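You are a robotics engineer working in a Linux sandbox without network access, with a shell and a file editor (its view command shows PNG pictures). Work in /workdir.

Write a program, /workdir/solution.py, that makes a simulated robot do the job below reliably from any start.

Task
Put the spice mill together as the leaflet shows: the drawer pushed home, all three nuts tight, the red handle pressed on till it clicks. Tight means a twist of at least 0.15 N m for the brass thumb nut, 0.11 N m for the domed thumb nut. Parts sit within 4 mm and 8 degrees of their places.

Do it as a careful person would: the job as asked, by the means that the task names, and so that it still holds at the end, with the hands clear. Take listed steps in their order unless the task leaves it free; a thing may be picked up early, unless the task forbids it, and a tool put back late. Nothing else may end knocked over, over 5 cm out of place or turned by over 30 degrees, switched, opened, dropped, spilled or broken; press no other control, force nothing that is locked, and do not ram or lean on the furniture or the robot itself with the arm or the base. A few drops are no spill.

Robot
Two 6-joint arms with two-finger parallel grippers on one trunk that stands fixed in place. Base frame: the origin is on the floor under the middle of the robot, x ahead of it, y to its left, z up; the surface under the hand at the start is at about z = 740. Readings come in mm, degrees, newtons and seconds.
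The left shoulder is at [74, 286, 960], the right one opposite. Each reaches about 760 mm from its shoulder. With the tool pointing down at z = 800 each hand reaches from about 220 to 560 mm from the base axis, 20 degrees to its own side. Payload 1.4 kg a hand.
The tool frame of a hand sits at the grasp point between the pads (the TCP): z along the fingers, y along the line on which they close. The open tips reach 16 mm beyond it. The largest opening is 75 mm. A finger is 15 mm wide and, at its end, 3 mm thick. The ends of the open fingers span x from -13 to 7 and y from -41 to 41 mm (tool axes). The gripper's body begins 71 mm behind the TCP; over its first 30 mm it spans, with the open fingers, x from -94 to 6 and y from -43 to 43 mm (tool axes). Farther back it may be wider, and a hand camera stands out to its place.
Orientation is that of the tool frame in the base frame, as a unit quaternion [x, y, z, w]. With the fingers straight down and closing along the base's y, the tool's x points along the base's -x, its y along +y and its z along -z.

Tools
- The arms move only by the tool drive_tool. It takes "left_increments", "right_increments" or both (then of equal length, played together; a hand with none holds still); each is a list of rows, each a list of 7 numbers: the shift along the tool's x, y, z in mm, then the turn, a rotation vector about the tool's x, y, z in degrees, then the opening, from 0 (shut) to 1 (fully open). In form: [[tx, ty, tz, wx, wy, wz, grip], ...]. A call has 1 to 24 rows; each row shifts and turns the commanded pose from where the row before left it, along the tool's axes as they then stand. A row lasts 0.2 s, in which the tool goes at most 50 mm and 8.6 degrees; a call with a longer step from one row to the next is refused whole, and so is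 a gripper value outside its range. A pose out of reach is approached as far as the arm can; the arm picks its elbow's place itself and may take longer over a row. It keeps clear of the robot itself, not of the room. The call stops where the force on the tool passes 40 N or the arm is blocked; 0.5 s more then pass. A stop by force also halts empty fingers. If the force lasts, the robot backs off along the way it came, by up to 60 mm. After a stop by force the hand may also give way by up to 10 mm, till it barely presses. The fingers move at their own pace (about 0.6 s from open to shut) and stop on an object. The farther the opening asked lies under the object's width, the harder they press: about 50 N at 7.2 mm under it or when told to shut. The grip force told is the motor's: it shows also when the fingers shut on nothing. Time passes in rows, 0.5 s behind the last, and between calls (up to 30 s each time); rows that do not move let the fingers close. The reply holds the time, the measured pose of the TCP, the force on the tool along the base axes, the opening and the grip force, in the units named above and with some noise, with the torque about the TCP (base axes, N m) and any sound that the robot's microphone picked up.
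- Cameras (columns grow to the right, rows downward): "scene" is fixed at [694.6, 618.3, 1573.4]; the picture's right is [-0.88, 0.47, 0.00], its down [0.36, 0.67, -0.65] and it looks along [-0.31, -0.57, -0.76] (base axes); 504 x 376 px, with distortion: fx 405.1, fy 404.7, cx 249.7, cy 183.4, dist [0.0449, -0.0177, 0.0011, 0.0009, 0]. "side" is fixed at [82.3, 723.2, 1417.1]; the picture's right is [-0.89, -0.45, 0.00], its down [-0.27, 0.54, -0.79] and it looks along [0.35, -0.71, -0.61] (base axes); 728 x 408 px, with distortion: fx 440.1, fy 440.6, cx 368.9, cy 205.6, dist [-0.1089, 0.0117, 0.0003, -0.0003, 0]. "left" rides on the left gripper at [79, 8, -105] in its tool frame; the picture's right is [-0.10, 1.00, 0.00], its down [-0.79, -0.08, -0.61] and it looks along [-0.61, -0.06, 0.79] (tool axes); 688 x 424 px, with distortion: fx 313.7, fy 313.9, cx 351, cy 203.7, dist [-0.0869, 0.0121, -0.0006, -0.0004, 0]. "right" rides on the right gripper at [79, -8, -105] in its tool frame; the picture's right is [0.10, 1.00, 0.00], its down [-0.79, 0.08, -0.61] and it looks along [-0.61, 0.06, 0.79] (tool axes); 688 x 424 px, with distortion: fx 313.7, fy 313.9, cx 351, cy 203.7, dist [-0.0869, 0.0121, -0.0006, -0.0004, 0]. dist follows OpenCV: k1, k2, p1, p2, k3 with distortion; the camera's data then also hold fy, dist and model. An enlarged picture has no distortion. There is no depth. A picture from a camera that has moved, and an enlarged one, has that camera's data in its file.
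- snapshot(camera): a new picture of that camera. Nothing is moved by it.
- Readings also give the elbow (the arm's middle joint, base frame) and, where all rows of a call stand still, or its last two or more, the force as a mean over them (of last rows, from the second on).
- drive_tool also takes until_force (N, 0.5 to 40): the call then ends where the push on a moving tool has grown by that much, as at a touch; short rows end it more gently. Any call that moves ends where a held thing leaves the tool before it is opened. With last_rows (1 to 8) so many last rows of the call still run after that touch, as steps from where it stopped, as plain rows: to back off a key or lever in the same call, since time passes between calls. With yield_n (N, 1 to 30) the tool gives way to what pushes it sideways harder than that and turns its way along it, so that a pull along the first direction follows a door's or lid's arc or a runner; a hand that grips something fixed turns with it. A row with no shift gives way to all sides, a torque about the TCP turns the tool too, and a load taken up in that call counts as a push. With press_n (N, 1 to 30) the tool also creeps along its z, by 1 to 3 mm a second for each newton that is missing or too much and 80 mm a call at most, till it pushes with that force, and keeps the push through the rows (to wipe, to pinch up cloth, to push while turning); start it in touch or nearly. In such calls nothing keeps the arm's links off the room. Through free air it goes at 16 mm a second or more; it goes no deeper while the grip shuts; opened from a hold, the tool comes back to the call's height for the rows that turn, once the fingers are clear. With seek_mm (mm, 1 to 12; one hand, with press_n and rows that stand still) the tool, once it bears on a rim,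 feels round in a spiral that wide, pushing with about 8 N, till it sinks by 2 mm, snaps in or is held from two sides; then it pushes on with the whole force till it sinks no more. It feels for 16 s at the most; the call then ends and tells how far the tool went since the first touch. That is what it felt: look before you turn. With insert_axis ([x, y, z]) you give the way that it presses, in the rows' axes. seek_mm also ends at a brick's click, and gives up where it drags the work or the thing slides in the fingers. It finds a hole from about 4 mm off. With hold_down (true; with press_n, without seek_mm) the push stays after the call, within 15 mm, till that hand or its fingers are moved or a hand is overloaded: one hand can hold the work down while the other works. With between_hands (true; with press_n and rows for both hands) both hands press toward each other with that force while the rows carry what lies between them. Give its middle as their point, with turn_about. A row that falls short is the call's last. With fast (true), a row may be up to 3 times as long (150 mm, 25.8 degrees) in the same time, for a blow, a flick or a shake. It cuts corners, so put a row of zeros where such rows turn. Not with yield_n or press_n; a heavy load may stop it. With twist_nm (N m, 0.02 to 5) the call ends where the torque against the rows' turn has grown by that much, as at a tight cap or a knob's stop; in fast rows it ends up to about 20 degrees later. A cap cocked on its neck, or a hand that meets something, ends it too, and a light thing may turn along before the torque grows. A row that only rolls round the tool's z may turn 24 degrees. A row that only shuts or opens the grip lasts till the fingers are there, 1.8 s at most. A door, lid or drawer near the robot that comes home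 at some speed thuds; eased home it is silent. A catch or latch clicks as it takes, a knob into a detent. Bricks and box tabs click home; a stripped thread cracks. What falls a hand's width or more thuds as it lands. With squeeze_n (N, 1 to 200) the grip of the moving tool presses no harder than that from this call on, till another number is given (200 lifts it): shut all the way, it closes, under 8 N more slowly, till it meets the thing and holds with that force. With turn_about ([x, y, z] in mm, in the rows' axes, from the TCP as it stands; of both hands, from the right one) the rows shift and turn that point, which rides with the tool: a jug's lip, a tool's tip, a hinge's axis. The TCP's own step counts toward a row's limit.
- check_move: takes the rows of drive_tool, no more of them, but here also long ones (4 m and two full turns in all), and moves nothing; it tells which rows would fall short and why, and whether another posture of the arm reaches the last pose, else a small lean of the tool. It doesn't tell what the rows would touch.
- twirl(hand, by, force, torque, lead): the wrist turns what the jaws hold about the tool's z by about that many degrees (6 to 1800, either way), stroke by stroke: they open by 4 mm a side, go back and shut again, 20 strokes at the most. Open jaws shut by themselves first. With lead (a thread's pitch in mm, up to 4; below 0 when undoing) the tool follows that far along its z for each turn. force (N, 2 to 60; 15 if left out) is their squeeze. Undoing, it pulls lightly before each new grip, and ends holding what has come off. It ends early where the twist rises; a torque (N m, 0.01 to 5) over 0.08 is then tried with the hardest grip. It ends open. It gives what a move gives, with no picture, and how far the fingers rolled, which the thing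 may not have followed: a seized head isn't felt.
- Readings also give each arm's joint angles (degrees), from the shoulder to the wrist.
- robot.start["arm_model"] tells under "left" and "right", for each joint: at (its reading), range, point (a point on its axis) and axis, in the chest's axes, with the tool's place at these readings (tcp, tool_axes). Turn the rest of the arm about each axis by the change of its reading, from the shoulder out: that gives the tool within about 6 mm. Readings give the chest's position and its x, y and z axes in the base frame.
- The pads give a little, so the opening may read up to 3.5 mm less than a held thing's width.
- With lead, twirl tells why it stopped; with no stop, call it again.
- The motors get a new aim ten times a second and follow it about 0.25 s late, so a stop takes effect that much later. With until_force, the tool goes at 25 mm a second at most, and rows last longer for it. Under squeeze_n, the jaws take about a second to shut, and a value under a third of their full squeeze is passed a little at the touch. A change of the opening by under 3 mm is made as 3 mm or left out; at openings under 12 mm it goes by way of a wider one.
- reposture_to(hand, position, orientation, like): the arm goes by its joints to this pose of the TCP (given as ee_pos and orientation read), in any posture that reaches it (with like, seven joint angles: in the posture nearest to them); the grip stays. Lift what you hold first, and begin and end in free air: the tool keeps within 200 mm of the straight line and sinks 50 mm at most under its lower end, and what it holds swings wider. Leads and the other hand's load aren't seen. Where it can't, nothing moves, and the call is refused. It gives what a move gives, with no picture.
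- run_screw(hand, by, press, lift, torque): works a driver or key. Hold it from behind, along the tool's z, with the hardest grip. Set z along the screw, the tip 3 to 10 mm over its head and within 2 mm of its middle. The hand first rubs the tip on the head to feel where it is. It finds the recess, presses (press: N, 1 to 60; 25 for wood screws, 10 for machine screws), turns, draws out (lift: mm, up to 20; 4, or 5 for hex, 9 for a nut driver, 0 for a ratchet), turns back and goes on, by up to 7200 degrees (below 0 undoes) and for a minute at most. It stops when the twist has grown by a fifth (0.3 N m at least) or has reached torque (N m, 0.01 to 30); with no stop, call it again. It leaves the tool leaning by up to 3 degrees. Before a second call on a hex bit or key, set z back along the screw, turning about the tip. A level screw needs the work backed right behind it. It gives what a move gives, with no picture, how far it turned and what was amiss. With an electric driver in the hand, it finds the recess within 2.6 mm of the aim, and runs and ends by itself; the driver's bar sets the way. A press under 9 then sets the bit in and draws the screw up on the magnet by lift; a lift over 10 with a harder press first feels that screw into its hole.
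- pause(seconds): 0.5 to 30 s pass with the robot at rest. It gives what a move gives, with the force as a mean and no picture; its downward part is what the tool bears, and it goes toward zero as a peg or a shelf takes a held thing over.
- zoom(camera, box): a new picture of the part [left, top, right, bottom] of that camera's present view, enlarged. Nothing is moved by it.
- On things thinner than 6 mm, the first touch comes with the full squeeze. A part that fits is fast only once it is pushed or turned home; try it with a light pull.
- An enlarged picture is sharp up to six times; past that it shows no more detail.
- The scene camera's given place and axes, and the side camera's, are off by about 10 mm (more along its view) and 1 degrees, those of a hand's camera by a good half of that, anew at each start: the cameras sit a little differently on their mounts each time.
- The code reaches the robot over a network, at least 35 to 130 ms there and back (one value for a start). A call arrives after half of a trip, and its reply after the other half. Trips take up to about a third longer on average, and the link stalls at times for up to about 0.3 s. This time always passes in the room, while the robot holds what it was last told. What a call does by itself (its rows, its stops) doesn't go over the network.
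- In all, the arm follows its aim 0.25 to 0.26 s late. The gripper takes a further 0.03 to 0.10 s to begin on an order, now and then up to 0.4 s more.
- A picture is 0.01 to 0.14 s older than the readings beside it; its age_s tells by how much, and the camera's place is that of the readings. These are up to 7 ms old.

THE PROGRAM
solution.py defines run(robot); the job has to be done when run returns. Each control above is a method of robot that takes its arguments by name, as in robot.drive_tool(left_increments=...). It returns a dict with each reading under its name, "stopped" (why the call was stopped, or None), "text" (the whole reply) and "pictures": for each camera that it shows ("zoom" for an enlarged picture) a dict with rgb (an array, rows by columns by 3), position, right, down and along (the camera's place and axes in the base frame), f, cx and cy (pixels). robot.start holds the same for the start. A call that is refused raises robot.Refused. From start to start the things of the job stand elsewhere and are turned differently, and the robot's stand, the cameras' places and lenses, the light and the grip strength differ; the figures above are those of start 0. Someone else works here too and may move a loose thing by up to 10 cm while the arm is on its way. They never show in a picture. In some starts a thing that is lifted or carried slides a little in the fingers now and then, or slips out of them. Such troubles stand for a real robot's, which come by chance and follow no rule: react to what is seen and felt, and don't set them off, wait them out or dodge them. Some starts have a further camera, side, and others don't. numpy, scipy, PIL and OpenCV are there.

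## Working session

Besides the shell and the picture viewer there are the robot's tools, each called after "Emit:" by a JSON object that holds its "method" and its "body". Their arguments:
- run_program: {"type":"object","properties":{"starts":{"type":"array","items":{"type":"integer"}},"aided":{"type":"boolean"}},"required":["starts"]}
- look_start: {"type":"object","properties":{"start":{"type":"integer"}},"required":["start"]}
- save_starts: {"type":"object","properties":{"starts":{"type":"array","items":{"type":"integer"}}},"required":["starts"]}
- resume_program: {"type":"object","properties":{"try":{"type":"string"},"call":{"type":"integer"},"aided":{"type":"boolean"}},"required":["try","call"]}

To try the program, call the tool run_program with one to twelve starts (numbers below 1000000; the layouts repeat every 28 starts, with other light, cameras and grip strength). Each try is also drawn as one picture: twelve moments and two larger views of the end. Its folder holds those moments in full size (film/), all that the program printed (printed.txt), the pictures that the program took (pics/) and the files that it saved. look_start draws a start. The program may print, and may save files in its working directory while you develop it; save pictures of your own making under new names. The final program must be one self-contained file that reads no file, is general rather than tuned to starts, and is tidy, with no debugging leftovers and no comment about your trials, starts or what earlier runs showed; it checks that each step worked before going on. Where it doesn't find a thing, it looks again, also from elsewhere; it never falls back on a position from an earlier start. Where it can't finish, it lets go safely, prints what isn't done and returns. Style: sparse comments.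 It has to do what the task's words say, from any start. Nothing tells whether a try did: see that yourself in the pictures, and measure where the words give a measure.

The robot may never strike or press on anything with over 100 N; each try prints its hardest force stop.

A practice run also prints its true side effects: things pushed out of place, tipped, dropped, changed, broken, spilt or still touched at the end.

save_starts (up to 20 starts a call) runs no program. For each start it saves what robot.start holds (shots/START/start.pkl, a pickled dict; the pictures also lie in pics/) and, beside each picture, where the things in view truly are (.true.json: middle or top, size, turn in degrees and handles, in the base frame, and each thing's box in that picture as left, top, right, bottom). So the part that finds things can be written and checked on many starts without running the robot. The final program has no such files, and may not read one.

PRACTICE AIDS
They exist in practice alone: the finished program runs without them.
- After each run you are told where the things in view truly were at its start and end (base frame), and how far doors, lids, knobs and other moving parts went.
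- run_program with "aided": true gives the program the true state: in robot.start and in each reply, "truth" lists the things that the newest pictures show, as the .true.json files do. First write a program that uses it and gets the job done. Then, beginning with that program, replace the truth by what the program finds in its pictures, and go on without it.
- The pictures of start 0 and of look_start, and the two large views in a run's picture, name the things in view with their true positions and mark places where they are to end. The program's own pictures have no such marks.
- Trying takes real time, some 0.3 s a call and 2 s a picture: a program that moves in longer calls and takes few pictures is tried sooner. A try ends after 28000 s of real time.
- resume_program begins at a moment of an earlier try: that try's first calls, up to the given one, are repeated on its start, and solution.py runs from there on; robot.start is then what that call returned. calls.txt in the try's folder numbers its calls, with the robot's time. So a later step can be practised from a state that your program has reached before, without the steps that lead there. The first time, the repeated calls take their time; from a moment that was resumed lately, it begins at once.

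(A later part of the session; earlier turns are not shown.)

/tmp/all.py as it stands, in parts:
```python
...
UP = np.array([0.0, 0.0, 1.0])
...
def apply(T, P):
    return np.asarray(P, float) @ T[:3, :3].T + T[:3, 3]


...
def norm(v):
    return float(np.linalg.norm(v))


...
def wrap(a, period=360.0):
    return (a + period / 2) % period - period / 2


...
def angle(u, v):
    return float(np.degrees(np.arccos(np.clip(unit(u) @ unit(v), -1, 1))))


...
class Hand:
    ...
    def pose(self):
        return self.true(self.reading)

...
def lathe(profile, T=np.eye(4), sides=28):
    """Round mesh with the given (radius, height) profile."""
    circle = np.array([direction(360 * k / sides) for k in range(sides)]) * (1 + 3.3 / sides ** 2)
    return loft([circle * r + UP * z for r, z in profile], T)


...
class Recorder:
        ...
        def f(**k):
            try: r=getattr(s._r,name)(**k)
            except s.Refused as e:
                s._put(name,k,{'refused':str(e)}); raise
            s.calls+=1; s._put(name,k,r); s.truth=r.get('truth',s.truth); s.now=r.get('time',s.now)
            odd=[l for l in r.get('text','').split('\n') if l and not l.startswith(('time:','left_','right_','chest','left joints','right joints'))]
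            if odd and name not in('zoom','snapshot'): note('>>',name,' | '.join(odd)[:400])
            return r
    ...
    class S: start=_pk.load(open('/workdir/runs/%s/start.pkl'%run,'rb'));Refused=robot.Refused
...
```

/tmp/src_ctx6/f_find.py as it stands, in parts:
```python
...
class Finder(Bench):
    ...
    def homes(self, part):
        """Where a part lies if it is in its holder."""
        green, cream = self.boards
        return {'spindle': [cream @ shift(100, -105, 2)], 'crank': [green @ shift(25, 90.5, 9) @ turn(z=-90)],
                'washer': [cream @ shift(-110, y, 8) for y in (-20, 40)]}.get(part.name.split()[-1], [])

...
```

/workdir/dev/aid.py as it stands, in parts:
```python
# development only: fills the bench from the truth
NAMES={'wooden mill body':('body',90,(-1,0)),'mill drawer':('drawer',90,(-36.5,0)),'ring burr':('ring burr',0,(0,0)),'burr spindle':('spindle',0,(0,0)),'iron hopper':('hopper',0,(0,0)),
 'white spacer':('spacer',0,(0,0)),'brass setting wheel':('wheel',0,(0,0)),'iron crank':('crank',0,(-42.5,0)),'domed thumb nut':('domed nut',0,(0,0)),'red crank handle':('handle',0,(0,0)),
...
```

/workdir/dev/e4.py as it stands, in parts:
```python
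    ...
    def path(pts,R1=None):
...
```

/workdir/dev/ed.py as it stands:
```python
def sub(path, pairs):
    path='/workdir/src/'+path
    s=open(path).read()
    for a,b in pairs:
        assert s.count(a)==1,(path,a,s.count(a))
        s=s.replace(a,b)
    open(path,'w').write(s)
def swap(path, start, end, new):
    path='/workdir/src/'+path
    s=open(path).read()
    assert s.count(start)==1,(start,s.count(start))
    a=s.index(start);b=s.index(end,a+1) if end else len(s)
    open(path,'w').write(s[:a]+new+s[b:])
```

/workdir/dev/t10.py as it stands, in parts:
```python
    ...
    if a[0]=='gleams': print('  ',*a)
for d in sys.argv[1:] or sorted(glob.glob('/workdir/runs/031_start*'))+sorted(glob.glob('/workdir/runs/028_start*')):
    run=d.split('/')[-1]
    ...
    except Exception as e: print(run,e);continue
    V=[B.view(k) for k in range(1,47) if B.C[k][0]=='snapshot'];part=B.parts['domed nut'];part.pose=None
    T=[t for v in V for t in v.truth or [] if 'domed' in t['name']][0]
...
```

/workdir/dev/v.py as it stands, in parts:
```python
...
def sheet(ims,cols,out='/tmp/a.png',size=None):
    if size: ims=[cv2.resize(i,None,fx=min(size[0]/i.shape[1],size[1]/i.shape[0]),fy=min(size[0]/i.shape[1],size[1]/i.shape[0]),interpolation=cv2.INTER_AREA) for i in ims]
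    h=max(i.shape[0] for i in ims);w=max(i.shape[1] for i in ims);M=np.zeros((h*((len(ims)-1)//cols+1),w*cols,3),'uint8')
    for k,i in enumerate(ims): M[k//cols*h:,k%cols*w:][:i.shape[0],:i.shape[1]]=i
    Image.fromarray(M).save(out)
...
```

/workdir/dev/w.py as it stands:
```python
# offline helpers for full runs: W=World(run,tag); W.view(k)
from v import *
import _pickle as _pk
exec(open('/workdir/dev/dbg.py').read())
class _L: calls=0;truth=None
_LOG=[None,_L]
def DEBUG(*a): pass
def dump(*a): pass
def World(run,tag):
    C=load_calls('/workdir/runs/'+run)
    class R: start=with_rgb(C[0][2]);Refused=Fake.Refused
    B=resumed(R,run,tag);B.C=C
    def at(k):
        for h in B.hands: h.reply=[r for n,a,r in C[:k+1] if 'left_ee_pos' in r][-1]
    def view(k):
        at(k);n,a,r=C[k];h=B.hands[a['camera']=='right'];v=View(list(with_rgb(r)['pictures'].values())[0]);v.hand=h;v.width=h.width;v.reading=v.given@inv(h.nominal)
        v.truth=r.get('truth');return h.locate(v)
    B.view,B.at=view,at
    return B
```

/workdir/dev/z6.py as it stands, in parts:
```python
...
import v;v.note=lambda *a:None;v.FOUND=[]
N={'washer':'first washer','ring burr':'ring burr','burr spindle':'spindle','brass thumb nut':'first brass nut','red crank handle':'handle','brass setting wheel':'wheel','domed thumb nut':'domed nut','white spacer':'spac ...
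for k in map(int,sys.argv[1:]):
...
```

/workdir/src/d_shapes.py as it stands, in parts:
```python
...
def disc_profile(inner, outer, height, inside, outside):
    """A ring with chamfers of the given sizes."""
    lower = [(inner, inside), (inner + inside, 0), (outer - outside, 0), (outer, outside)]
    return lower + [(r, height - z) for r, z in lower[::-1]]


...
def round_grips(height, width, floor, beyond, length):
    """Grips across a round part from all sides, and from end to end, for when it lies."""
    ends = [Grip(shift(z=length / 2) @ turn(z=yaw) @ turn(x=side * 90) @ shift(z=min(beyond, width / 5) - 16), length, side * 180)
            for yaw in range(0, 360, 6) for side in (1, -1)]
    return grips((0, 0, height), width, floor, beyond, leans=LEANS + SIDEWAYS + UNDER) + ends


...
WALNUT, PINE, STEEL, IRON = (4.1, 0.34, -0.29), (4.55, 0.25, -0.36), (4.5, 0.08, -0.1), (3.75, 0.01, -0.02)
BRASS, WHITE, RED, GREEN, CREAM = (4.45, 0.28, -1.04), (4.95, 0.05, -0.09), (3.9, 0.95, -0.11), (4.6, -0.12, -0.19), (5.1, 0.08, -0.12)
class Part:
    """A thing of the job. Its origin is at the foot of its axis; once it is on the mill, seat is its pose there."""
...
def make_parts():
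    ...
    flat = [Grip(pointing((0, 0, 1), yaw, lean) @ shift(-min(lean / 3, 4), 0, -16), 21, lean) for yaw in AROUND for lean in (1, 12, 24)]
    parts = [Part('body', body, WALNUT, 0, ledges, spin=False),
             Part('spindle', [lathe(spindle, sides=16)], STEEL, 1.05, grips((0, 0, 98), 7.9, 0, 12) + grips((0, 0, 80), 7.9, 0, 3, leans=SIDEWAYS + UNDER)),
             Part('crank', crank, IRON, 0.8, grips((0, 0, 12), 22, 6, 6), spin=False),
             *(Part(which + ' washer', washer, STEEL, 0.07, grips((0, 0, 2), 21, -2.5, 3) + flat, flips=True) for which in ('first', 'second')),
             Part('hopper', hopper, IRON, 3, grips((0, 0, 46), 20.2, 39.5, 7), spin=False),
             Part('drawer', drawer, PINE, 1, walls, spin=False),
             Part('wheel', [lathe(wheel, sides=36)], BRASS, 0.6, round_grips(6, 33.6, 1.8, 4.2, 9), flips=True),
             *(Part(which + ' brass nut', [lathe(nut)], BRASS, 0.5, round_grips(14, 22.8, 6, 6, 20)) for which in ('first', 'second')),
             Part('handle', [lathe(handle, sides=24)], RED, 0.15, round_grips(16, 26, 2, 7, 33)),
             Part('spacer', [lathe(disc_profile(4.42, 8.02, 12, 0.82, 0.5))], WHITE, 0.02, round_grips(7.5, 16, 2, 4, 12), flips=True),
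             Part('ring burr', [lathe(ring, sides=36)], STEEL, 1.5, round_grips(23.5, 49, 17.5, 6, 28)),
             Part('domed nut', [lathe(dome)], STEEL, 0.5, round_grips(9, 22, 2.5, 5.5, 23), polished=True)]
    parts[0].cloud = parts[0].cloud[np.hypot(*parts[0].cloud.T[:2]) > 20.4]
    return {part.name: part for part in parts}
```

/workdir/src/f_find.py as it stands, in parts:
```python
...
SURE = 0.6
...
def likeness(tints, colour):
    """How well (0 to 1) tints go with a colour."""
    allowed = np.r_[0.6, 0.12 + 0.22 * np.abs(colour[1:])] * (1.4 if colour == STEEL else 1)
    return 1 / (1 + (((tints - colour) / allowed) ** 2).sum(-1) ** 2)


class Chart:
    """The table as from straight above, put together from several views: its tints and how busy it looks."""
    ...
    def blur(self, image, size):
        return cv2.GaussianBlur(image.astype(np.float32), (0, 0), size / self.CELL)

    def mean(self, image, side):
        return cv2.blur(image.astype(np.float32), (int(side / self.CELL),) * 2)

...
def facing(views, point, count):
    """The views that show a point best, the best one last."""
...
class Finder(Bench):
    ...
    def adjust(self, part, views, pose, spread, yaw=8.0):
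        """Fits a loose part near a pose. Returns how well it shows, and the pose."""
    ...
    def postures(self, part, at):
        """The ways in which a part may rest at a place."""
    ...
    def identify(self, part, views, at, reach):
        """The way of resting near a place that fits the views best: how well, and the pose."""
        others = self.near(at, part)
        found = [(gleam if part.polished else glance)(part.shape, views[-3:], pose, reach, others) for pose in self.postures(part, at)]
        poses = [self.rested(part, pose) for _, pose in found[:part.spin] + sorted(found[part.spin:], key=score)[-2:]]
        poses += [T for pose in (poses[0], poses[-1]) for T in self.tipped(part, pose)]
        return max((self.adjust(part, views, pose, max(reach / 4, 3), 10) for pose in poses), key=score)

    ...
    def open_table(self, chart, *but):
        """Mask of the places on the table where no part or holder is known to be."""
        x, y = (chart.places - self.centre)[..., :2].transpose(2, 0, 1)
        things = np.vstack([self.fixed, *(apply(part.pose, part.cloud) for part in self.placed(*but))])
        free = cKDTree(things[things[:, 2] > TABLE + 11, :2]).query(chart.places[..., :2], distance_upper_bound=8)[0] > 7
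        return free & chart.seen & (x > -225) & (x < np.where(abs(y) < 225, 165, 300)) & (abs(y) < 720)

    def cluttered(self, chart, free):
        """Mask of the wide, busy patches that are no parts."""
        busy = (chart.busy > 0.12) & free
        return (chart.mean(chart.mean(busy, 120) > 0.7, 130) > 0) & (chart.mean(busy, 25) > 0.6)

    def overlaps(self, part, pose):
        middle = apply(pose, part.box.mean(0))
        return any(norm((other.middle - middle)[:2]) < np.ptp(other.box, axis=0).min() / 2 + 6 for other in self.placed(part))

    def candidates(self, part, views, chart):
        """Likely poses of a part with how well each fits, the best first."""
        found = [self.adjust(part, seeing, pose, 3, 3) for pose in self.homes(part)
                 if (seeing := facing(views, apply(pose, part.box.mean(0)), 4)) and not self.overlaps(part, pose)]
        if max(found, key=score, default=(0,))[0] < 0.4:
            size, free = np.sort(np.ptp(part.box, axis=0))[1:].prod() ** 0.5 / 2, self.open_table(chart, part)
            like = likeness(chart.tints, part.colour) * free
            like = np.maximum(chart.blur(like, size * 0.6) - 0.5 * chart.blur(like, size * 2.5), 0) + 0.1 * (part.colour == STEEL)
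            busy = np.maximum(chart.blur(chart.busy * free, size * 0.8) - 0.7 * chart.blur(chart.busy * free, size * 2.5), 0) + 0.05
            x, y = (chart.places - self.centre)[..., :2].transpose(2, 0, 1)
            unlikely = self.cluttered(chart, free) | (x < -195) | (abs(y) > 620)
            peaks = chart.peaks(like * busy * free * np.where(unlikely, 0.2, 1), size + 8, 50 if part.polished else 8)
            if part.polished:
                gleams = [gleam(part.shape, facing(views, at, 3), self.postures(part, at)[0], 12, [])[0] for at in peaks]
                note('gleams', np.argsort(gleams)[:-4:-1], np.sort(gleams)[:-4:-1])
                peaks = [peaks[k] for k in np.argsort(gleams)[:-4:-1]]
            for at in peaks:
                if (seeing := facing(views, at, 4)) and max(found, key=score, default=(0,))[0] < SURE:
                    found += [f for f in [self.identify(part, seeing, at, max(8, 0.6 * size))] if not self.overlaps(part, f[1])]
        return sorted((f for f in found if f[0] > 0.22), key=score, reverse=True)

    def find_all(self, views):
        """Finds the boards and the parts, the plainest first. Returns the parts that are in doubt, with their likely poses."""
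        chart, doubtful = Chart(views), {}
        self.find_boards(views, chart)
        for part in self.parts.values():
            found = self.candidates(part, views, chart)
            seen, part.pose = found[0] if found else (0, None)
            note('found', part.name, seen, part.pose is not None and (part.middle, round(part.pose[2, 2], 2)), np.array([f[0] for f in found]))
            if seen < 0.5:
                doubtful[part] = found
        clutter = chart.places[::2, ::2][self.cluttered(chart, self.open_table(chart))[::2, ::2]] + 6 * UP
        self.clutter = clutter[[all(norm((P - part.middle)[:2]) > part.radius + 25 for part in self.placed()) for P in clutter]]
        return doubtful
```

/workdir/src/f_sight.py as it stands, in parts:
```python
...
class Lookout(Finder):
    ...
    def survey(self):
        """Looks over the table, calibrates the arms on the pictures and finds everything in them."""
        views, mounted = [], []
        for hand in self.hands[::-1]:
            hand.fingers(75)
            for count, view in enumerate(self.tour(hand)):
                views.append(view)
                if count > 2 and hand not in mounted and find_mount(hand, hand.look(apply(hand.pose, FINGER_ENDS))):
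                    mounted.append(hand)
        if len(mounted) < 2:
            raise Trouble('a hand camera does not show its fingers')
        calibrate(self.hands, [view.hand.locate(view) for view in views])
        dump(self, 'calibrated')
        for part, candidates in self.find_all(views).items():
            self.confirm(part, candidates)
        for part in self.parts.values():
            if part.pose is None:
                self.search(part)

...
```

```bash
cd /workdir/dev; export OMP_NUM_THREADS=1; cat > t11.py <<'E'
# whole find_all on the recorded surveys, against the truth
from w import *
def note(*a): S.update({a[1]:a[-1]} if a[0]=='found' else {})
N={'body':'wooden mill','spindle':'burr spindle','crank':'iron crank','washer':'washer','hopper':'iron hopper','drawer':'mill drawer','wheel':'brass setting','brass nut':'brass thumb','handle':'red crank','spacer':'white spacer','ring burr':'ring burr','domed nut':'domed'}
for d in sys.argv[1:] or sorted(glob.glob('/workdir/runs/031_start*'))+sorted(glob.glob('/workdir/runs/028_start*')):
    run=d.split('/')[-1];S={}
    try: B=World(run,'calibrated')
    except Exception as e: continue
    V=[B.view(k) for k in range(1,47) if B.C[k][0]=='snapshot']
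    T=list({(t['name'],tuple(np.round(np.array(t['centre'])/15))):t for v in V for t in v.truth or []}.values())
    t=time.time();D=B.find_all(V);P=[]
    for p in B.parts.values():
        key=N[p.name.replace('first ','').replace('second ','')];c=[t for t in T if t['name'].startswith(key)]
        if p.pose is None: print('   none',p.name);continue
        t_=min(c,key=lambda t:norm(t['centre']-p.middle));P.append((p,t_))
    A=np.array([p.middle for p,_ in P]);Q=np.array([t['centre'] for _,t in P]);ok=np.linalg.norm(A-Q,axis=1)<30
    X=np.c_[A,np.ones(len(A))][:,[0,1,3]];R=Q-A-X@np.linalg.lstsq(X[ok],(Q-A)[ok],rcond=None)[0]
    bad=[(p.name,r.round(),S[p.name].round(2),t['tilt'],round(angle(p.pose[:3,2],UP))) for (p,t),r in zip(P,R) if norm(r)>5 or abs((abs(wrap(t['tilt'],180)) if p.flips else t['tilt'])-(abs(wrap(angle(p.pose[:3,2],UP),180)) if p.flips else angle(p.pose[:3,2],UP)))>8]
    print(run,'doubtful',[(p.name,S[p.name][:3].round(2)) for p in D],'BAD',bad,'%.0f'%(time.time()-t),flush=True)
E
(python3 t11.py ../runs/031_start{28,31,32,33,34,35,36,37} | sed 's/np.float64//g; s/array//g' > /tmp/o1) & python3 t11.py ../runs/031_start{38,39,40,41} ../runs/028_start{0,1,2,5,6} | sed 's/np.float64//g; s/array//g' > /tmp/o2; wait; cat /tmp/o1 /tmp/o2; awk '/===== step 1 /{exit} {print}' ../runs/031_start39/out.txt | grep -E "found|exam" | cut -c1-150 | head -20
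```

```text
board 0.6882785388324747
board 0.7256009577115132
found body 0.6087701866599459 (([531.88, -72.39, 789.37]), (1.0)) [0.61 0.58]
found spindle 0.6422004487305102 (([591.25, 114.37, 813.93]), (1.0)) [0.64]
found crank 0.6524282117594045 (([ 507.45, -319.83,  770.24]), (1.0)) [0.65]
found first washer 0.5285274161069378 (([384.22, 263.95, 759.56]), (1.0)) [0.53 0.53]
found second washer 0.526989325034106 (([382.87, 203.92, 759.77]), (1.0)) [0.53]
found hopper 0.6164117998773361 (([478.39, 338.98, 775.15]), (1.0)) [0.62 0.57 0.57 0.57 0.48]
found drawer 0.6908357275557403 (([ 473.98, -457.16,  770.83]), (1.0)) [0.69]
found wheel 0.7725897667027045 (([ 453.79, -261.17,  754.48]), (1.0)) [0.77]
found first brass nut 0.686537691785135 (([458.49,  29.13, 750.3 ]), (1.0)) [0.69]
found second brass nut 0.7391445368829337 (([ 313.39, -158.16,  750.58]), (1.0)) [0.74]
found handle 0.7719656367165744 (([ 489.99, -185.89,  752.93]), (0.0)) [0.77]
found spacer 0.7246430801575269 (([ 297.27, -424.09,  745.92]), (1.0)) [0.72 0.43]
found ring burr 0.6883336585726109 (([322.89, 199.85, 759.5 ]), (0.96)) [0.69]
gleams [ 0 34 18] [0.68 0.36 0.14]
found domed nut 0.5681438847726671 (([ 430.64, -582.2 ,  750.17]), (0.0)) [0.57 0.53]
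031_start28 doubtful [] BAD [] 16
board 0.6536099379347439
board 0.7217654284799684
found body 0.6661373312639001 (([ 488.44, -112.31,  789.71]), (1.0)) [0.67]
found spindle 0.6093340647105644 (([545.04,  77.23, 813.89]), (1.0)) [0.61]
found crank 0.716932943456099 (([ 468.93, -342.59,  770.55]), (1.0)) [0.72]
found first washer 0.5633093193429516 (([336.62, 163.54, 759.28]), (1.0)) [0.56 0.54]
found second washer 0.539091627335858 (([336.63, 224.01, 759.19]), (1.0)) [0.54]
found hopper 0.6615315608800397 (([581.75, 233.29, 775.39]), (1.0)) [0.66]
found drawer 0.6287000592090605 (([ 322.58, -308.46,  770.27]), (1.0)) [0.63]
found wheel 0.7605163676754635 (([ 442.17, -620.68,  743.34]), (1.0)) [0.76]
found first brass nut 0.769671942107285 (([416.76, 141.12, 759.15]), (1.0)) [0.77]
found second brass nut 0.7153455876707303 (([346.17, -44.59, 750.48]), (1.0)) [0.72]
found handle 0.7406517731271368 (([ 516.13, -402.86,  762.58]), (0.0)) [0.74]
found spacer 0.7877992196275257 (([ 336.87, -151.15,  746.78]), (1.0)) [0.79]
found ring burr 0.620363282506855 (([422.06,  15.32, 758.75]), (0.96)) [0.62]
gleams [ 0 13 25] [0.75 0.2  0.18]
found domed nut 0.5623801336831018 (([ 561.94, -379.19,  761.33]), (1.0)) [0.56]
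031_start31 doubtful [] BAD [] 11
board 0.7087790287780401
board 0.7527206811704589
found body 0.6132102381370726 (([437.61, -23.17, 790.2 ]), (1.0)) [0.61]
found spindle 0.6020573636270149 (([484.33, 176.31, 813.47]), (1.0)) [0.6]
found crank 0.6962995062279473 (([ 410.51, -257.76,  771.  ]), (1.0)) [0.7]
found first washer 0.6493343447317856 (([276.67, 269.31, 759.47]), (1.0)) [0.65 0.64]
found second washer 0.6406141573611338 (([278.9 , 329.42, 759.47]), (1.0)) [0.64]
found hopper 0.6950946031303005 (([428.73, 388.68, 774.79]), (1.0)) [0.7]
found drawer 0.735352418132009 (([ 303.76, -341.74,  770.09]), (1.0)) [0.74]
found wheel 0.7602536788236053 (([ 342.1 , -471.97,  748.74]), (0.95)) [0.76]
found first brass nut 0.802133510930968 (([224.07, -16.73, 749.91]), (1.0)) [0.8]
found second brass nut 0.7884226959531473 (([325.27, 284.52, 759.04]), (1.0)) [0.79]
found handle 0.7376077315906177 (([ 312.12, -104.02,  752.94]), (0.0)) [0.74]
found spacer 0.7960476126317168 (([ 294.64, -241.32,  755.72]), (1.0)) [0.8]
found ring burr 0.6381061903811387 (([296.94, -21.87, 753.59]), (1.0)) [0.64]
gleams [0 1 8] [0.8  0.24 0.19]
found domed nut 0.5637151350787144 (([ 454.43, -185.48,  761.46]), (1.0)) [0.56]
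031_start32 doubtful [] BAD [] 12
board 0.6549776396552384
board 0.6711645006195847
found body 0.644744241468911 (([ 508.62, -111.1 ,  789.44]), (1.0)) [0.64]
found spindle 0.527090514470967 (([550.25,  71.28, 813.66]), (1.0)) [0.53]
found crank 0.652011309706795 (([ 455.84, -373.93,  770.77]), (1.0)) [0.65]
found first washer 0.5804056596059867 (([345.04, 168.22, 759.44]), (1.0)) [0.58 0.54]
found second washer 0.5428324967006294 (([348.03, 227.96, 759.4 ]), (1.0)) [0.54]
found hopper 0.5409930332008942 (([603.91, 188.25, 774.86]), (1.0)) [0.54 0.52 0.36 0.35 0.29]
found drawer 0.6954881315384266 (([ 317.15, -379.48,  770.39]), (1.0)) [0.7]
found wheel 0.7829273785399279 (([ 349.72, -213.7 ,  744.3 ]), (1.0)) [0.78]
found first brass nut 0.7158632998677035 (([290.44, 175.16, 749.62]), (1.0)) [0.72]
found second brass nut 0.651425899433236 (([507.79, 316.11, 759.14]), (1.0)) [0.65]
found handle 0.7905797449668616 (([ 451.47, -288.6 ,  762.76]), (0.0)) [0.79]
found spacer 0.7532630806658893 (([ 381.03, -165.21,  745.97]), (1.0)) [0.75]
found ring burr 0.7037746327886368 (([263.98, -26.14, 754.01]), (1.0)) [0.7]
gleams [ 0 44 26] [0.8  0.28 0.24]
found domed nut 0.5421906017078267 (([ 490.78, -512.98,  761.15]), (1.0)) [0.54]
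031_start33 doubtful [] BAD [] 16
board 0.7460231216950085
board 0.6114884434264296
found body 0.7298214357598198 (([ 440.77, -224.78,  789.53]), (1.0)) [0.73]
found spindle 0.6291978555879594 (([530.51, -30.79, 814.25]), (1.0)) [0.63]
found crank 0.702212892292874 (([ 448.11, -465.92,  770.37]), (1.0)) [0.7]
found first washer 0.6237829297379097 (([324.43, 118.54, 760.76]), (1.0)) [0.62 0.62]
found second washer 0.6214461425449848 (([323.3 ,  58.8 , 760.48]), (1.0)) [0.62]
found hopper 0.6560532465882802 (([549.72, 103.3 , 776.11]), (1.0)) [0.66]
found drawer 0.6776341502104104 (([ 349.13, -653.05,  770.19]), (1.0)) [0.68]
found wheel 0.8151566568593167 (([ 252.21, -599.44,  743.92]), (1.0)) [0.82]
found first brass nut 0.734320186719058 (([430.71,  38.27, 760.29]), (1.0)) [0.73]
found second brass nut 0.6937102410629128 (([273.25, 154.01, 750.18]), (1.0)) [0.69]
found handle 0.7413596758374112 (([ 350.18, -434.83,  762.44]), (0.0)) [0.74]
found spacer 0.816649227499774 (([ 525.44, -546.05,  756.07]), (1.0)) [0.82]
found ring burr 0.7042612748361352 (([259.4,  73.1, 754.4]), (1.0)) [0.7]
gleams [ 0 10  1] [0.77 0.13 0.11]
found domed nut 0.5712416057873329 (([ 292.63, -271.4 ,  750.81]), (1.0)) [0.57]
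031_start34 doubtful [] BAD [] 11
board 0.6963996859057613
board 0.655572410266341
found body 0.7143846223605231 (([ 590.01, -145.91,  789.78]), (1.0)) [0.71]
found spindle 0.6808794206242732 (([641.3 ,  58.47, 814.25]), (1.0)) [0.68]
found crank 0.7162881280995949 (([ 543.04, -361.4 ,  770.62]), (1.0)) [0.72]
found first washer 0.7497373996661111 (([437.06, 210.15, 759.16]), (1.0)) [0.75 0.69]
found second washer 0.6946528324321302 (([434.74, 150.59, 759.49]), (1.0)) [0.69]
found hopper 0.6415105642820367 (([688.06, 238.82, 771.46]), (1.0)) [0.64]
found drawer 0.6127914521207323 (([ 431.84, -538.88,  770.56]), (1.0)) [0.61]
found wheel 0.8235327777817677 (([ 442.15, -414.87,  754.33]), (1.0)) [0.82]
found first brass nut 0.7026849658051729 (([656.82, -23.16, 749.73]), (1.0)) [0.7]
found second brass nut 0.7420356852917198 (([ 420.49, -173.97,  749.15]), (1.0)) [0.74]
found handle 0.75071071187078 (([ 495.96, -264.24,  762.86]), (-0.0)) [0.75]
found spacer 0.7682863144170219 (([ 597.5 , -429.43,  756.34]), (1.0)) [0.77]
found ring burr 0.691790759485237 (([517.33, 297.88, 763.74]), (1.0)) [0.69]
gleams [ 0 31  1] [0.79 0.7  0.16]
found domed nut 0.5841047530145531 (([ 476.94, -106.57,  751.48]), (1.0)) [0.58 0.58]
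031_start35 doubtful [] BAD [] 10
board 0.6776914208521031
board 0.6936222794128128
found body 0.6738486006295993 (([420.02, -30.79, 790.35]), (1.0)) [0.67]
found spindle 0.6463760355357894 (([492.45, 139.66, 813.99]), (1.0)) [0.65]
found crank 0.7358989969045244 (([ 413.01, -303.75,  770.86]), (1.0)) [0.74]
found first washer 0.625195789475987 (([279.54, 280.25, 759.57]), (1.0)) [0.63 0.6 ]
found second washer 0.5952288744825756 (([280.84, 220.4 , 759.59]), (1.0)) [0.6]
found hopper 0.670548369989948 (([402.74, 365.85, 776.12]), (1.0)) [0.67]
found drawer 0.6821443671669222 (([ 251.28, -483.01,  770.19]), (1.0)) [0.68]
found wheel 0.8078490780776938 (([ 210.85, -165.88,  744.91]), (1.0)) [0.81]
found first brass nut 0.7841038772635787 (([255.55, -75.28, 750.19]), (1.0)) [0.78]
found second brass nut 0.7774625858525512 (([530.01, 208.23, 759.96]), (1.0)) [0.78]
found handle 0.7808490803202485 (([ 425.84, -184.07,  752.81]), (0.0)) [0.78]
found spacer 0.7936118064427653 (([ 292.02, -163.45,  746.17]), (1.0)) [0.79]
found ring burr 0.6248057001384693 (([384.86, 100.57, 763.86]), (1.0)) [0.62]
gleams [ 0  1 39] [0.85 0.38 0.17]
found domed nut 0.5637272329124235 (([ 473.43, -242.8 ,  761.34]), (1.0)) [0.56]
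031_start36 doubtful [] BAD [] 11
board 0.7255140831901953
board 0.7768021571305918
found body 0.6343563327132516 (([519.3 , -61.28, 789.58]), (1.0)) [0.63]
found spindle 0.6468366467133896 (([584.7 , 135.26, 813.55]), (1.0)) [0.65]
found crank 0.7577302916336973 (([ 513.09, -302.12,  770.15]), (1.0)) [0.76]
found first washer 0.6710424557877076 (([371.57, 218.4 , 760.59]), (1.0)) [0.67 0.65]
found second washer 0.6511225346612088 (([370.81, 278.24, 760.73]), (1.0)) [0.65]
found hopper 0.6285536022650692 (([629.41, 279.65, 774.58]), (1.0)) [0.63]
found drawer 0.6765202024537164 (([ 433.96, -455.43,  769.93]), (1.0)) [0.68]
found wheel 0.7675036505662447 (([ 631.57, -440.07,  754.59]), (1.0)) [0.77]
found first brass nut 0.8238546430235641 (([486.24, 193.16, 760.31]), (1.0)) [0.82]
found second brass nut 0.7593030921652547 (([360.4 ,  13.98, 749.71]), (1.0)) [0.76]
found handle 0.760262270466653 (([ 619.03, -329.43,  762.1 ]), (0.0)) [0.76]
found spacer 0.778378858944674 (([ 518.4 , -209.51,  756.19]), (1.0)) [0.78]
found ring burr 0.7117198045110039 (([314.1 , 151.79, 758.46]), (0.96)) [0.71]
gleams [ 2 26  9] [0.83 0.33 0.18]
found domed nut 0.6508417033239858 (([ 305.49, -310.03,  750.9 ]), (1.0)) [0.65]
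031_start37 doubtful [] BAD [] 10
board 0.6142954657017818
board 0.6532377667374527
found body 0.6473570793959837 (([ 528.92, -251.99,  790.  ]), (1.0)) [0.65]
found spindle 0.5052461129707972 (([582.34, -32.9 , 814.15]), (1.0)) [0.51]
found crank 0.6681445535638187 (([ 479.92, -463.82,  771.08]), (1.0)) [0.67]
found first washer 0.6609451850775355 (([375.33,  55.3 , 759.91]), (1.0)) [0.66 0.65]
found second washer 0.6463313639076614 (([376.66, 114.95, 759.37]), (1.0)) [0.65]
found hopper 0.6094084227324581 (([530.99, 106.96, 775.39]), (1.0)) [0.61]
found drawer 0.5947907672097972 (([ 381.22, -631.58,  771.06]), (1.0)) [0.59 0.59 0.59 0.37 0.26 0.24 0.23]
found wheel 0.7890125521472633 (([ 421.58, -432.21,  754.47]), (1.0)) [0.79]
found first brass nut 0.7531982703511909 (([ 302.13, -180.04,  749.71]), (1.0)) [0.75]
found second brass nut 0.7491524268572529 (([ 413.43, -158.2 ,  749.87]), (1.0)) [0.75]
found handle 0.7785541971242987 (([ 540.26, -636.02,  763.35]), (0.0)) [0.78]
found spacer 0.5661733011645357 (([ 635.73, -456.48,  746.18]), (1.0)) [0.57 0.45 0.4  0.38 0.34 0.31 0.3 ]
found ring burr 0.5540643663637532 (([432.99, 203.6 , 764.04]), (1.0)) [0.55 0.53 0.52]
gleams [ 0  5 18] [0.85 0.21 0.17]
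found domed nut 0.5566992096723743 (([ 360.3 , -377.36,  760.9 ]), (1.0)) [0.56]
031_start38 doubtful [] BAD [] 20
board 0.7523595629709252
board 0.6672862896138143
found body 0.6489849335908843 (([ 511.5 , -197.04,  789.89]), (1.0)) [0.65]
found spindle 0.5597686882686604 (([575.78, -17.03, 814.  ]), (1.0)) [0.56]
found crank 0.6121458008381666 (([ 500.71, -458.63,  770.86]), (1.0)) [0.61]
found first washer 0.6507120760800059 (([369.24, 131.4 , 760.01]), (1.0)) [0.65 0.58]
found second washer 0.5804793710256164 (([368.41,  71.72, 759.53]), (1.0)) [0.58]
found hopper 0.6501622325841139 (([511.46, 141.95, 775.98]), (1.0)) [0.65]
found drawer 0.6523947410447618 (([ 434.69, -619.63,  770.55]), (1.0)) [0.65]
found wheel 0.7958873052329398 (([ 567.68, -432.48,  754.74]), (1.0)) [0.8]
found first brass nut 0.7688208324740694 (([ 472.82, -326.03,  749.77]), (1.0)) [0.77]
found second brass nut 0.7302790632678284 (([498.61, -88.72, 749.34]), (1.0)) [0.73]
found handle 0.7983172575549535 (([ 568.88, -547.88,  762.66]), (0.0)) [0.8]
found spacer 0.47995347687463064 (([ 285.32, -228.9 ,  747.89]), (0.0)) [0.48 0.38 0.36 0.34 0.32 0.29 0.26]
found ring burr 0.7223503053084206 (([ 381.08, -264.61,  753.88]), (1.0)) [0.72]
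gleams [14  4 28] [0.28 0.24 0.24]
found domed nut 0.3756378182448191 (([ 621.47, -407.62,  762.  ]), (0.0)) [0.38 0.25]
[46 62s] found body 0.65 (array([ 511.37, -197.07,  789.87]), np.float64(1.0)) [0.65]
[46 62s] found spindle 0.52 (array([576.04, -17.35, 813.77]), np.float64(1.0)) [0.52]
[46 62s] found crank 0.62 (array([ 500.53, -458.71,  770.97]), np.float64(1.0)) [0.62]
[46 62s] found first washer 0.65 (array([369.33, 131.59, 759.75]), np.float64(1.0)) [0.65 0.59]
[46 62s] found second washer 0.59 (array([368.39,  71.69, 759.86]), np.float64(1.0)) [0.59]
[46 62s] found hopper 0.66 (array([511.65, 141.92, 775.33]), np.float64(1.0)) [0.66]
[46 62s] found drawer 0.66 (array([ 434.63, -619.58,  770.85]), np.float64(1.0)) [0.66]
[46 62s] found wheel 0.8 (array([ 567.54, -432.61,  754.82]), np.float64(1.0)) [0.8]
[46 62s] found first brass nut 0.79 (array([ 472.72, -326.29,  749.95]), np.float64(1.0)) [0.79]
[46 62s] found second brass nut 0.73 (array([498.58, -88.52, 749.49]), np.float64(1.0)) [0.73]
[46 62s] found handle 0.79 (array([ 568.55, -547.91,  762.89]), np.float64(0.0)) [0.79]
[46 62s] found spacer 0.47 (array([ 285.86, -229.62,  747.2 ]), np.float64(0.0)) [0.47 0.41 0.36 0.35 0.35 0.33 0.3  0.24]
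[46 62s] found ring burr 0.73 (array([ 380.95, -264.67,  753.95]), np.float64(1.0)) [0.73]
[46 62s] found domed nut 0.44 (array([ 638.25, -403.92,  754.62]), np.float64(0.83)) [0.44 0.34 0.3  0.29 0.29 0.28 0.22]
[51 101s] examine spacer [0.15 0.16] [ 284.93 -229.52  748.49] [-0.93  0.1   1.29] -0.0
[57 116s] examine spacer [0.2 0.2] [602.78   6.29 758.08] [-0.5  14.7   0.61] -0.0
[61 122s] examine spacer [0.12 0.13] [ 657.1  -356.    748.59] [11.33  4.91  2.46] -0.0
[65 128s] examine spacer [0.09 0.09] [ 651.21 -382.09  745.14] [ 6.13 -4.25 -0.69] 1.0
[69 133s] examine domed nut [0.16 0.14] [ 633.91 -403.73  758.3 ] [-4.33  0.2   3.68] 0.76
[73 137s] examine domed nut [0.12 0.1 ] [ 633.21 -360.97  756.28] [-1.01  8.64  0.05] 0.81Traceback (most recent call last):
  File "/workdir/dev/t11.py", line 18, in <module>
    bad=[(p.name,r.round(),S[p.name].round(2),t['tilt'],round(angle(p.pose[:3,2],UP))) for (p,t),r in zip(P,R) if norm(r)>5 or abs((abs(wrap(t['tilt'],180)) if p.flips else t['tilt'])-(abs(wrap(angle(p.pose[:3,2],UP),180)) if p.flips else angle(p.pose[:3,2],UP)))>8]
                           ~^^^^^^^^
KeyError: 'spacer'
```

```bash
cd /workdir/dev; export OMP_NUM_THREADS=1; grep -n "spacer" ../runs/031_start39/out.txt | cut -c1-140 | sed -n '6,20p'; cat > /tmp/x.py <<'E'
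import sys;sys.path.insert(0,'/workdir/dev')
from w import *
import v as _v;_v.note=lambda *a:0
B=World('031_start39',0);V=[B.view(k) for k in range(1,47) if B.C[k][0]=='snapshot']
print([t for v in V for t in v.truth if 'spacer' in t['name']][:1],B.centre,B.parts['spacer'].middle)
c=Chart(V);t=c.tints;im=np.exp(np.dstack([t[...,0]+t[...,1],t[...,0],t[...,0]+t[...,2]]))-5
free=B.open_table(c,B.parts['spacer'],B.parts['domed nut'])
im=np.uint8(np.clip(im*np.where(free,1,0.6)[...,None],0,255))[::-1,::-1]
sheet([cv2.resize(im,None,fx=2.4,fy=2.4)],1)
E
python3 /tmp/x.py
```

```text
29:[130 237s] examine spacer [0.07 0.11] [544.72 107.11 758.06] [-10.8  -10.56   2.47] 0.0
30:[135 248s] examine spacer [0.16 0.15] [600.97   2.64 759.04] [-1.3   8.74  0.91] -0.0
31:[139 254s] examine spacer [0.09 0.11] [ 290.71 -229.26  747.95] [-5.14 -0.36 -0.23] -0.0
32:[143 261s] examine spacer [0.09 0.06] [ 645.21 -399.21  745.92] [ 1.06 -0.49 -0.48] 1.0Traceback (most recent call last):
  File "/tmp/x.py", line 5, in <module>
    print([t for v in V for t in v.truth if 'spacer' in t['name']][:1],B.centre,B.parts['spacer'].middle)
                                                                                ^^^^^^^^^^^^^^^^^^^^^^^^
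  File "<string>", line 799, in middle
  File "<string>", line 53, in apply
TypeError: 'NoneType' object is not subscriptable
```

View /tmp/a.png

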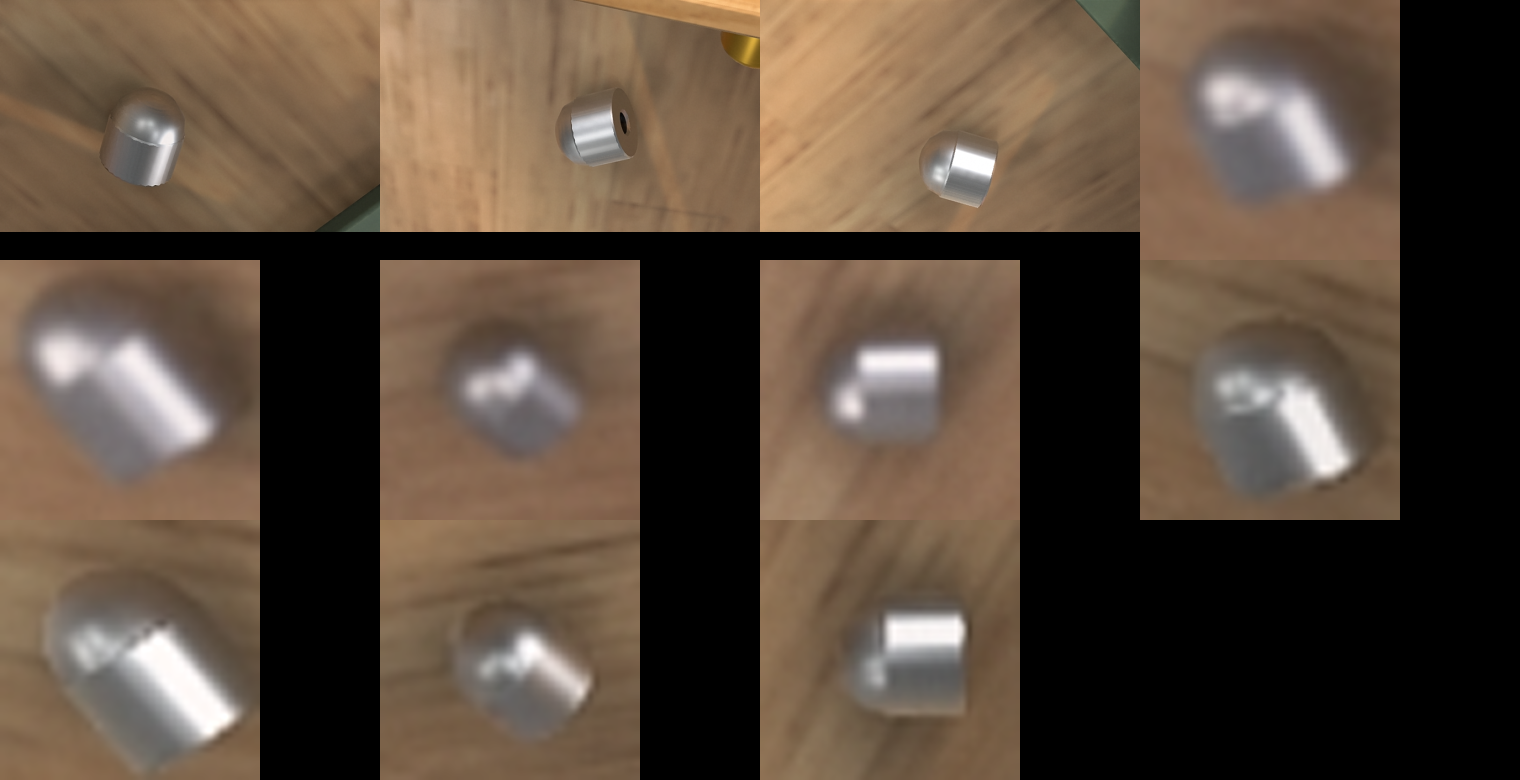

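```bash
cd /workdir/dev; export OMP_NUM_THREADS=1; sed -i "s/,B.parts\['spacer'\].middle)/)/; s/sheet(\[cv2.resize(im,None,fx=2.4,fy=2.4)\],1)/sheet([cv2.resize(im,None,fx=2,fy=2)],1)/" /tmp/x.py; python3 /tmp/x.py
```

```text
[{'name': 'white spacer', 'centre': [550.0, -640.0, 756.0], 'size': [16.0, 16.0, 12.0], 'yaw': -91.0, 'tilt': 0, 'foot_top_z': [750.0, 762.0]}] [ 476.81 -208.26  740.  ]
```

View /tmp/a.png

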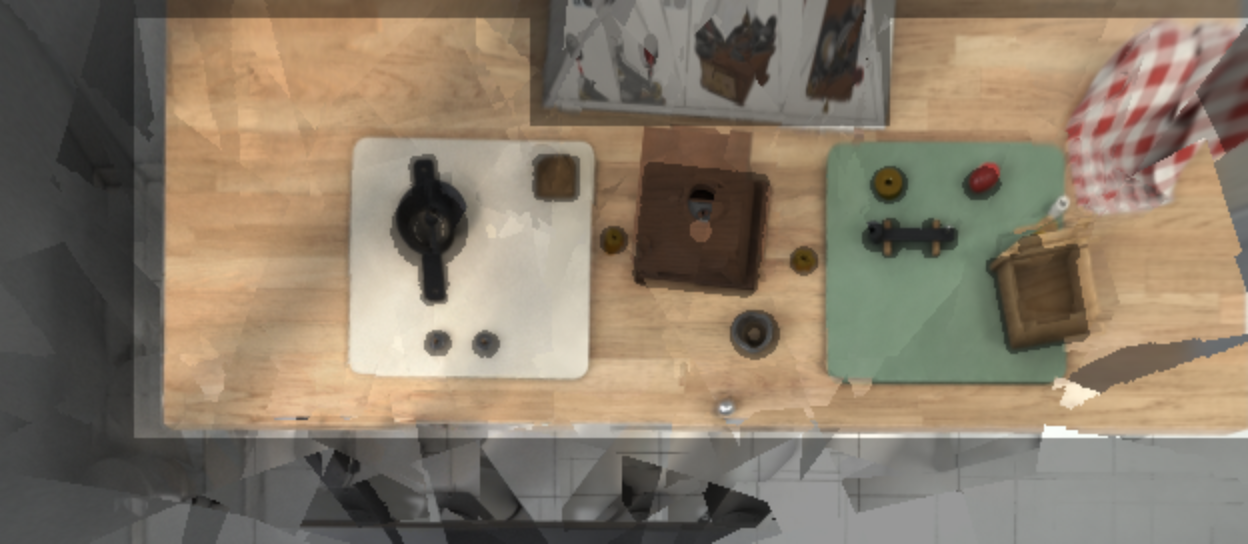

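```bash
cd /workdir/dev; export OMP_NUM_THREADS=1; cat > /tmp/e.py <<'E'
import sys;sys.path.insert(0,'/workdir/dev')
from ed import *
swap('f_find.py',"    def candidates(self, part, views, chart):","    def find_all(",'''    def hints(self, part, views, chart):
        """Places where a part may be: first those that stand out most in its colour, then those that show most of its shape."""
        size, free = np.sort(np.ptp(part.box, axis=0))[1:].prod() ** 0.5 / 2, self.open_table(chart, part)
        like = likeness(chart.tints, part.colour) * free
        like = np.maximum(chart.blur(like, size * 0.6) - 0.5 * chart.blur(like, size * 2.5), 0) + 0.1 * (part.colour == STEEL)
        busy = np.maximum(chart.blur(chart.busy * free, size * 0.8) - 0.7 * chart.blur(chart.busy * free, size * 2.5), 0) + 0.05
        x, y = (chart.places - self.centre)[..., :2].transpose(2, 0, 1)
        unlikely = self.cluttered(chart, free) | (x < -195) | (abs(y) > 620)
        peaks = chart.peaks(like * busy * free * np.where(unlikely, 0.3, 1), size + 8, 60 if part.spin else 8)
        yield from ((at, max(8, 0.6 * size)) for at in peaks[:3])
        scan = gleam if part.polished else glance
        looks = [scan(part.shape, facing(views, at, 3), self.postures(part, at)[0], max(10, 0.6 * size), []) for at in peaks[3:]]
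        for _, pose in sorted(looks, key=score)[:-7:-1]:
            yield apply(pose, part.box.mean(0)), max(8, 0.6 * size)

    def candidates(self, part, views, chart):
        """Likely poses of a part with how well each fits, the best first."""
        found = [self.adjust(part, seeing, pose, 3, 3) for pose in self.homes(part)
                 if (seeing := facing(views, apply(pose, part.box.mean(0)), 4)) and not self.overlaps(part, pose)]
        for at, reach in self.hints(part, views, chart) if max(found, key=score, default=(0,))[0] < 0.4 else ():
            if seeing := facing(views, at, 4):
                found += [f for f in [self.identify(part, seeing, at, reach)] if not self.overlaps(part, f[1])]
            if max(found, key=score, default=(0,))[0] > SURE:
                break
        return sorted((f for f in found if f[0] > 0.22), key=score, reverse=True)

''')
sub('d_shapes.py',[('''             Part('spacer', [lathe(disc_profile(4.42, 8.02, 12, 0.82, 0.5))], WHITE, 0.02, round_grips(7.5, 16, 2, 4, 12), flips=True),
''',''),("polished=True)]","""polished=True),
             Part('spacer', [lathe(disc_profile(4.42, 8.02, 12, 0.82, 0.5))], WHITE, 0.02, round_grips(7.5, 16, 2, 4, 12), flips=True)]""")])
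E
python3 /tmp/e.py; sed -i "s/^def note(\*a): S.update(\(.*\))$/import v as _v;_v.note=lambda *a:S.update(\1)/" t11.py
(python3 t11.py ../runs/031_start{28,31,32,33,34,35,36,37,38} | sed 's/np.float64//g; s/array//g' > /tmp/o1) & python3 t11.py ../runs/031_start{39,40,41} ../runs/028_start{0,1,2,5,6} | sed 's/np.float64//g; s/array//g' > /tmp/o2; wait; cat /tmp/o1 /tmp/o2 | cut -c1-250 | head -40
```

```text
031_start28 doubtful [] BAD [] 21
031_start31 doubtful [] BAD [] 17
031_start32 doubtful [] BAD [] 15
031_start33 doubtful [] BAD [] 23
031_start34 doubtful [] BAD [] 20
031_start35 doubtful [] BAD [] 16
031_start36 doubtful [] BAD [] 16
031_start37 doubtful [] BAD [] 14
031_start38 doubtful [] BAD [] 36
031_start39 doubtful [] BAD [] 15
031_start40 doubtful [] BAD [] 22
031_start41 doubtful [] BAD [] 15
028_start0 doubtful [] BAD [] 10
028_start1 doubtful [] BAD [] 14
028_start2 doubtful [] BAD [] 19
028_start5 doubtful [('spindle', ([0.49]))] BAD [] 19
028_start6 doubtful [] BAD [] 16
```

```bash
cd /workdir; for s in 28 31 32 33 34 35 36 37 38 39 40 41; do grep -B2 -E "\] missed" runs/031_start$s/out.txt | grep -v '^--' | cut -c1-140 | head -6 | sed "s/^/$s /"; done; grep -h "pick .* washer" runs/031_start*/out.txt | cut -c1-100
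```

```text
32 [288 564s] >> drive_tool left hand out of reach, approached as far as the arm can: row 1 (row 1: the arm would meet the robot's body; short 
32 [290 568s] >> drive_tool left hand out of reach, approached as far as the arm can: row 1 (row 1: the arm would meet the robot's body; short 
32 [291 569s] missed 0.0 [ -8.77   1.07 -24.31]
32 [309 595s] route second washer left 24 1.43 1.22 True [ 411.22 -104.71  824.85] 1.0
32 [311 600s] examine second washer [0.57] [277.43 270.51 760.39] [-0.57  0.76 -1.83] 1.0
32 [316 609s] missed 0.0 [-10.99   1.48 -23.35]
35 [157 296s] place [ 409.07 -159.58  740.  ] [ 593.01 -146.91  739.45] in the way {}
35 [159 300s] mill [0.63] [-0.02 -2.24 -1.1 ] [-0.    0.26 -0.18]
35 [164 309s] missed 51.7 [1.47 0.23 1.1 ]
36 [266 520s] >> drive_tool left hand out of reach, approached as far as the arm can: row 1 (row 1: the arm would meet the robot's body; short 
36 [268 524s] >> drive_tool left hand out of reach, approached as far as the arm can: row 1 (row 1: the arm would meet the robot's body; short 
36 [269 525s] missed 0.0 [ -8.15   0.87 -22.92]
36 [285 551s] examine second washer [0.57] [280.84 221.62 759.83] [ 0.    1.12 -0.3 ] 1.0
36 [289 557s] >> drive_tool left hand out of reach, approached as far as the arm can: row 2 (row 2: the arm would meet the robot's body; short 
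36 [290 558s] missed 0.0 [ -7.16  -0.04 -22.4 ]
38 [553 1055s] route crank right 0 0.9 1.05 True [ 364.59 -163.65  887.35] 1.0
38 [555 1061s] examine crank [0.62] [ 479.54 -463.76  770.98] [-0.33  0.35 -0.07] 1.0
38 [560 1070s] missed 24.3 [-1.16 -0.63  3.07]
41 [592 1138s] route wheel right 10 0.61 0.74 True [ 377.49 -100.15  878.76] 1.0
41 [594 1144s] examine wheel [0.64] [ 376.61 -563.4   754.95] [ 0.42 -0.91  0.45] 1.0
41 [599 1153s] missed 0.0 [-0.61 -0.6  -0.23]
[250 470s] pick first washer left 1 off [-0.61 -0.17  0.09] width 19.8
[271 508s] pick second washer left 26 off [-0.06  0.02 -0.19] width 19.2
[317 578s] pick first washer left 1 off [0.51 0.32 0.61] width 19.7
[342 622s] pick second washer left 24 off [ 1.25 -0.1   0.86] width 19.2
[262 514s] pick first washer left 1 off [-1.08 -0.01 -0.27] width 19.2
[654 1229s] pick first washer left 1 off [0.31 0.49 1.78] width 19.7
[683 1281s] pick second washer left 24 off [-0.61  0.29  0.13] width 19.7
[291 544s] pick first washer left 24 off [ 0.67 -0.57  0.04] width 19.7
[318 595s] pick second washer right 34 off [-0.01 -0.32 -0.43] width 19.1
[237 463s] pick first washer left 1 off [ 0.24  0.48 -0.12] width 19.7
[249 459s] pick first washer left 1 off [0.34 0.3  0.34] width 19.6
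[273 502s] pick second washer left 26 off [ 0.3  -0.12  1.06] width 19.2
[226 430s] pick first washer right 12 off [-0.35 -0.53 -0.32] width 19.2
[251 471s] pick second washer right 24 off [ 1.59  0.16 -0.38] width 19.7
[371 718s] pick first washer left 1 off [-0.12 -0.24 -0.08] width 19.6
[405 785s] pick second washer left 24 off [-0.02  0.39 -0.91] width 19.3
[285 542s] pick first washer left 12 off [0.13 0.99 0.39] width 19.2
[312 591s] pick second washer right 26 off [ 1.22 -0.56  0.96] width 19.6
```

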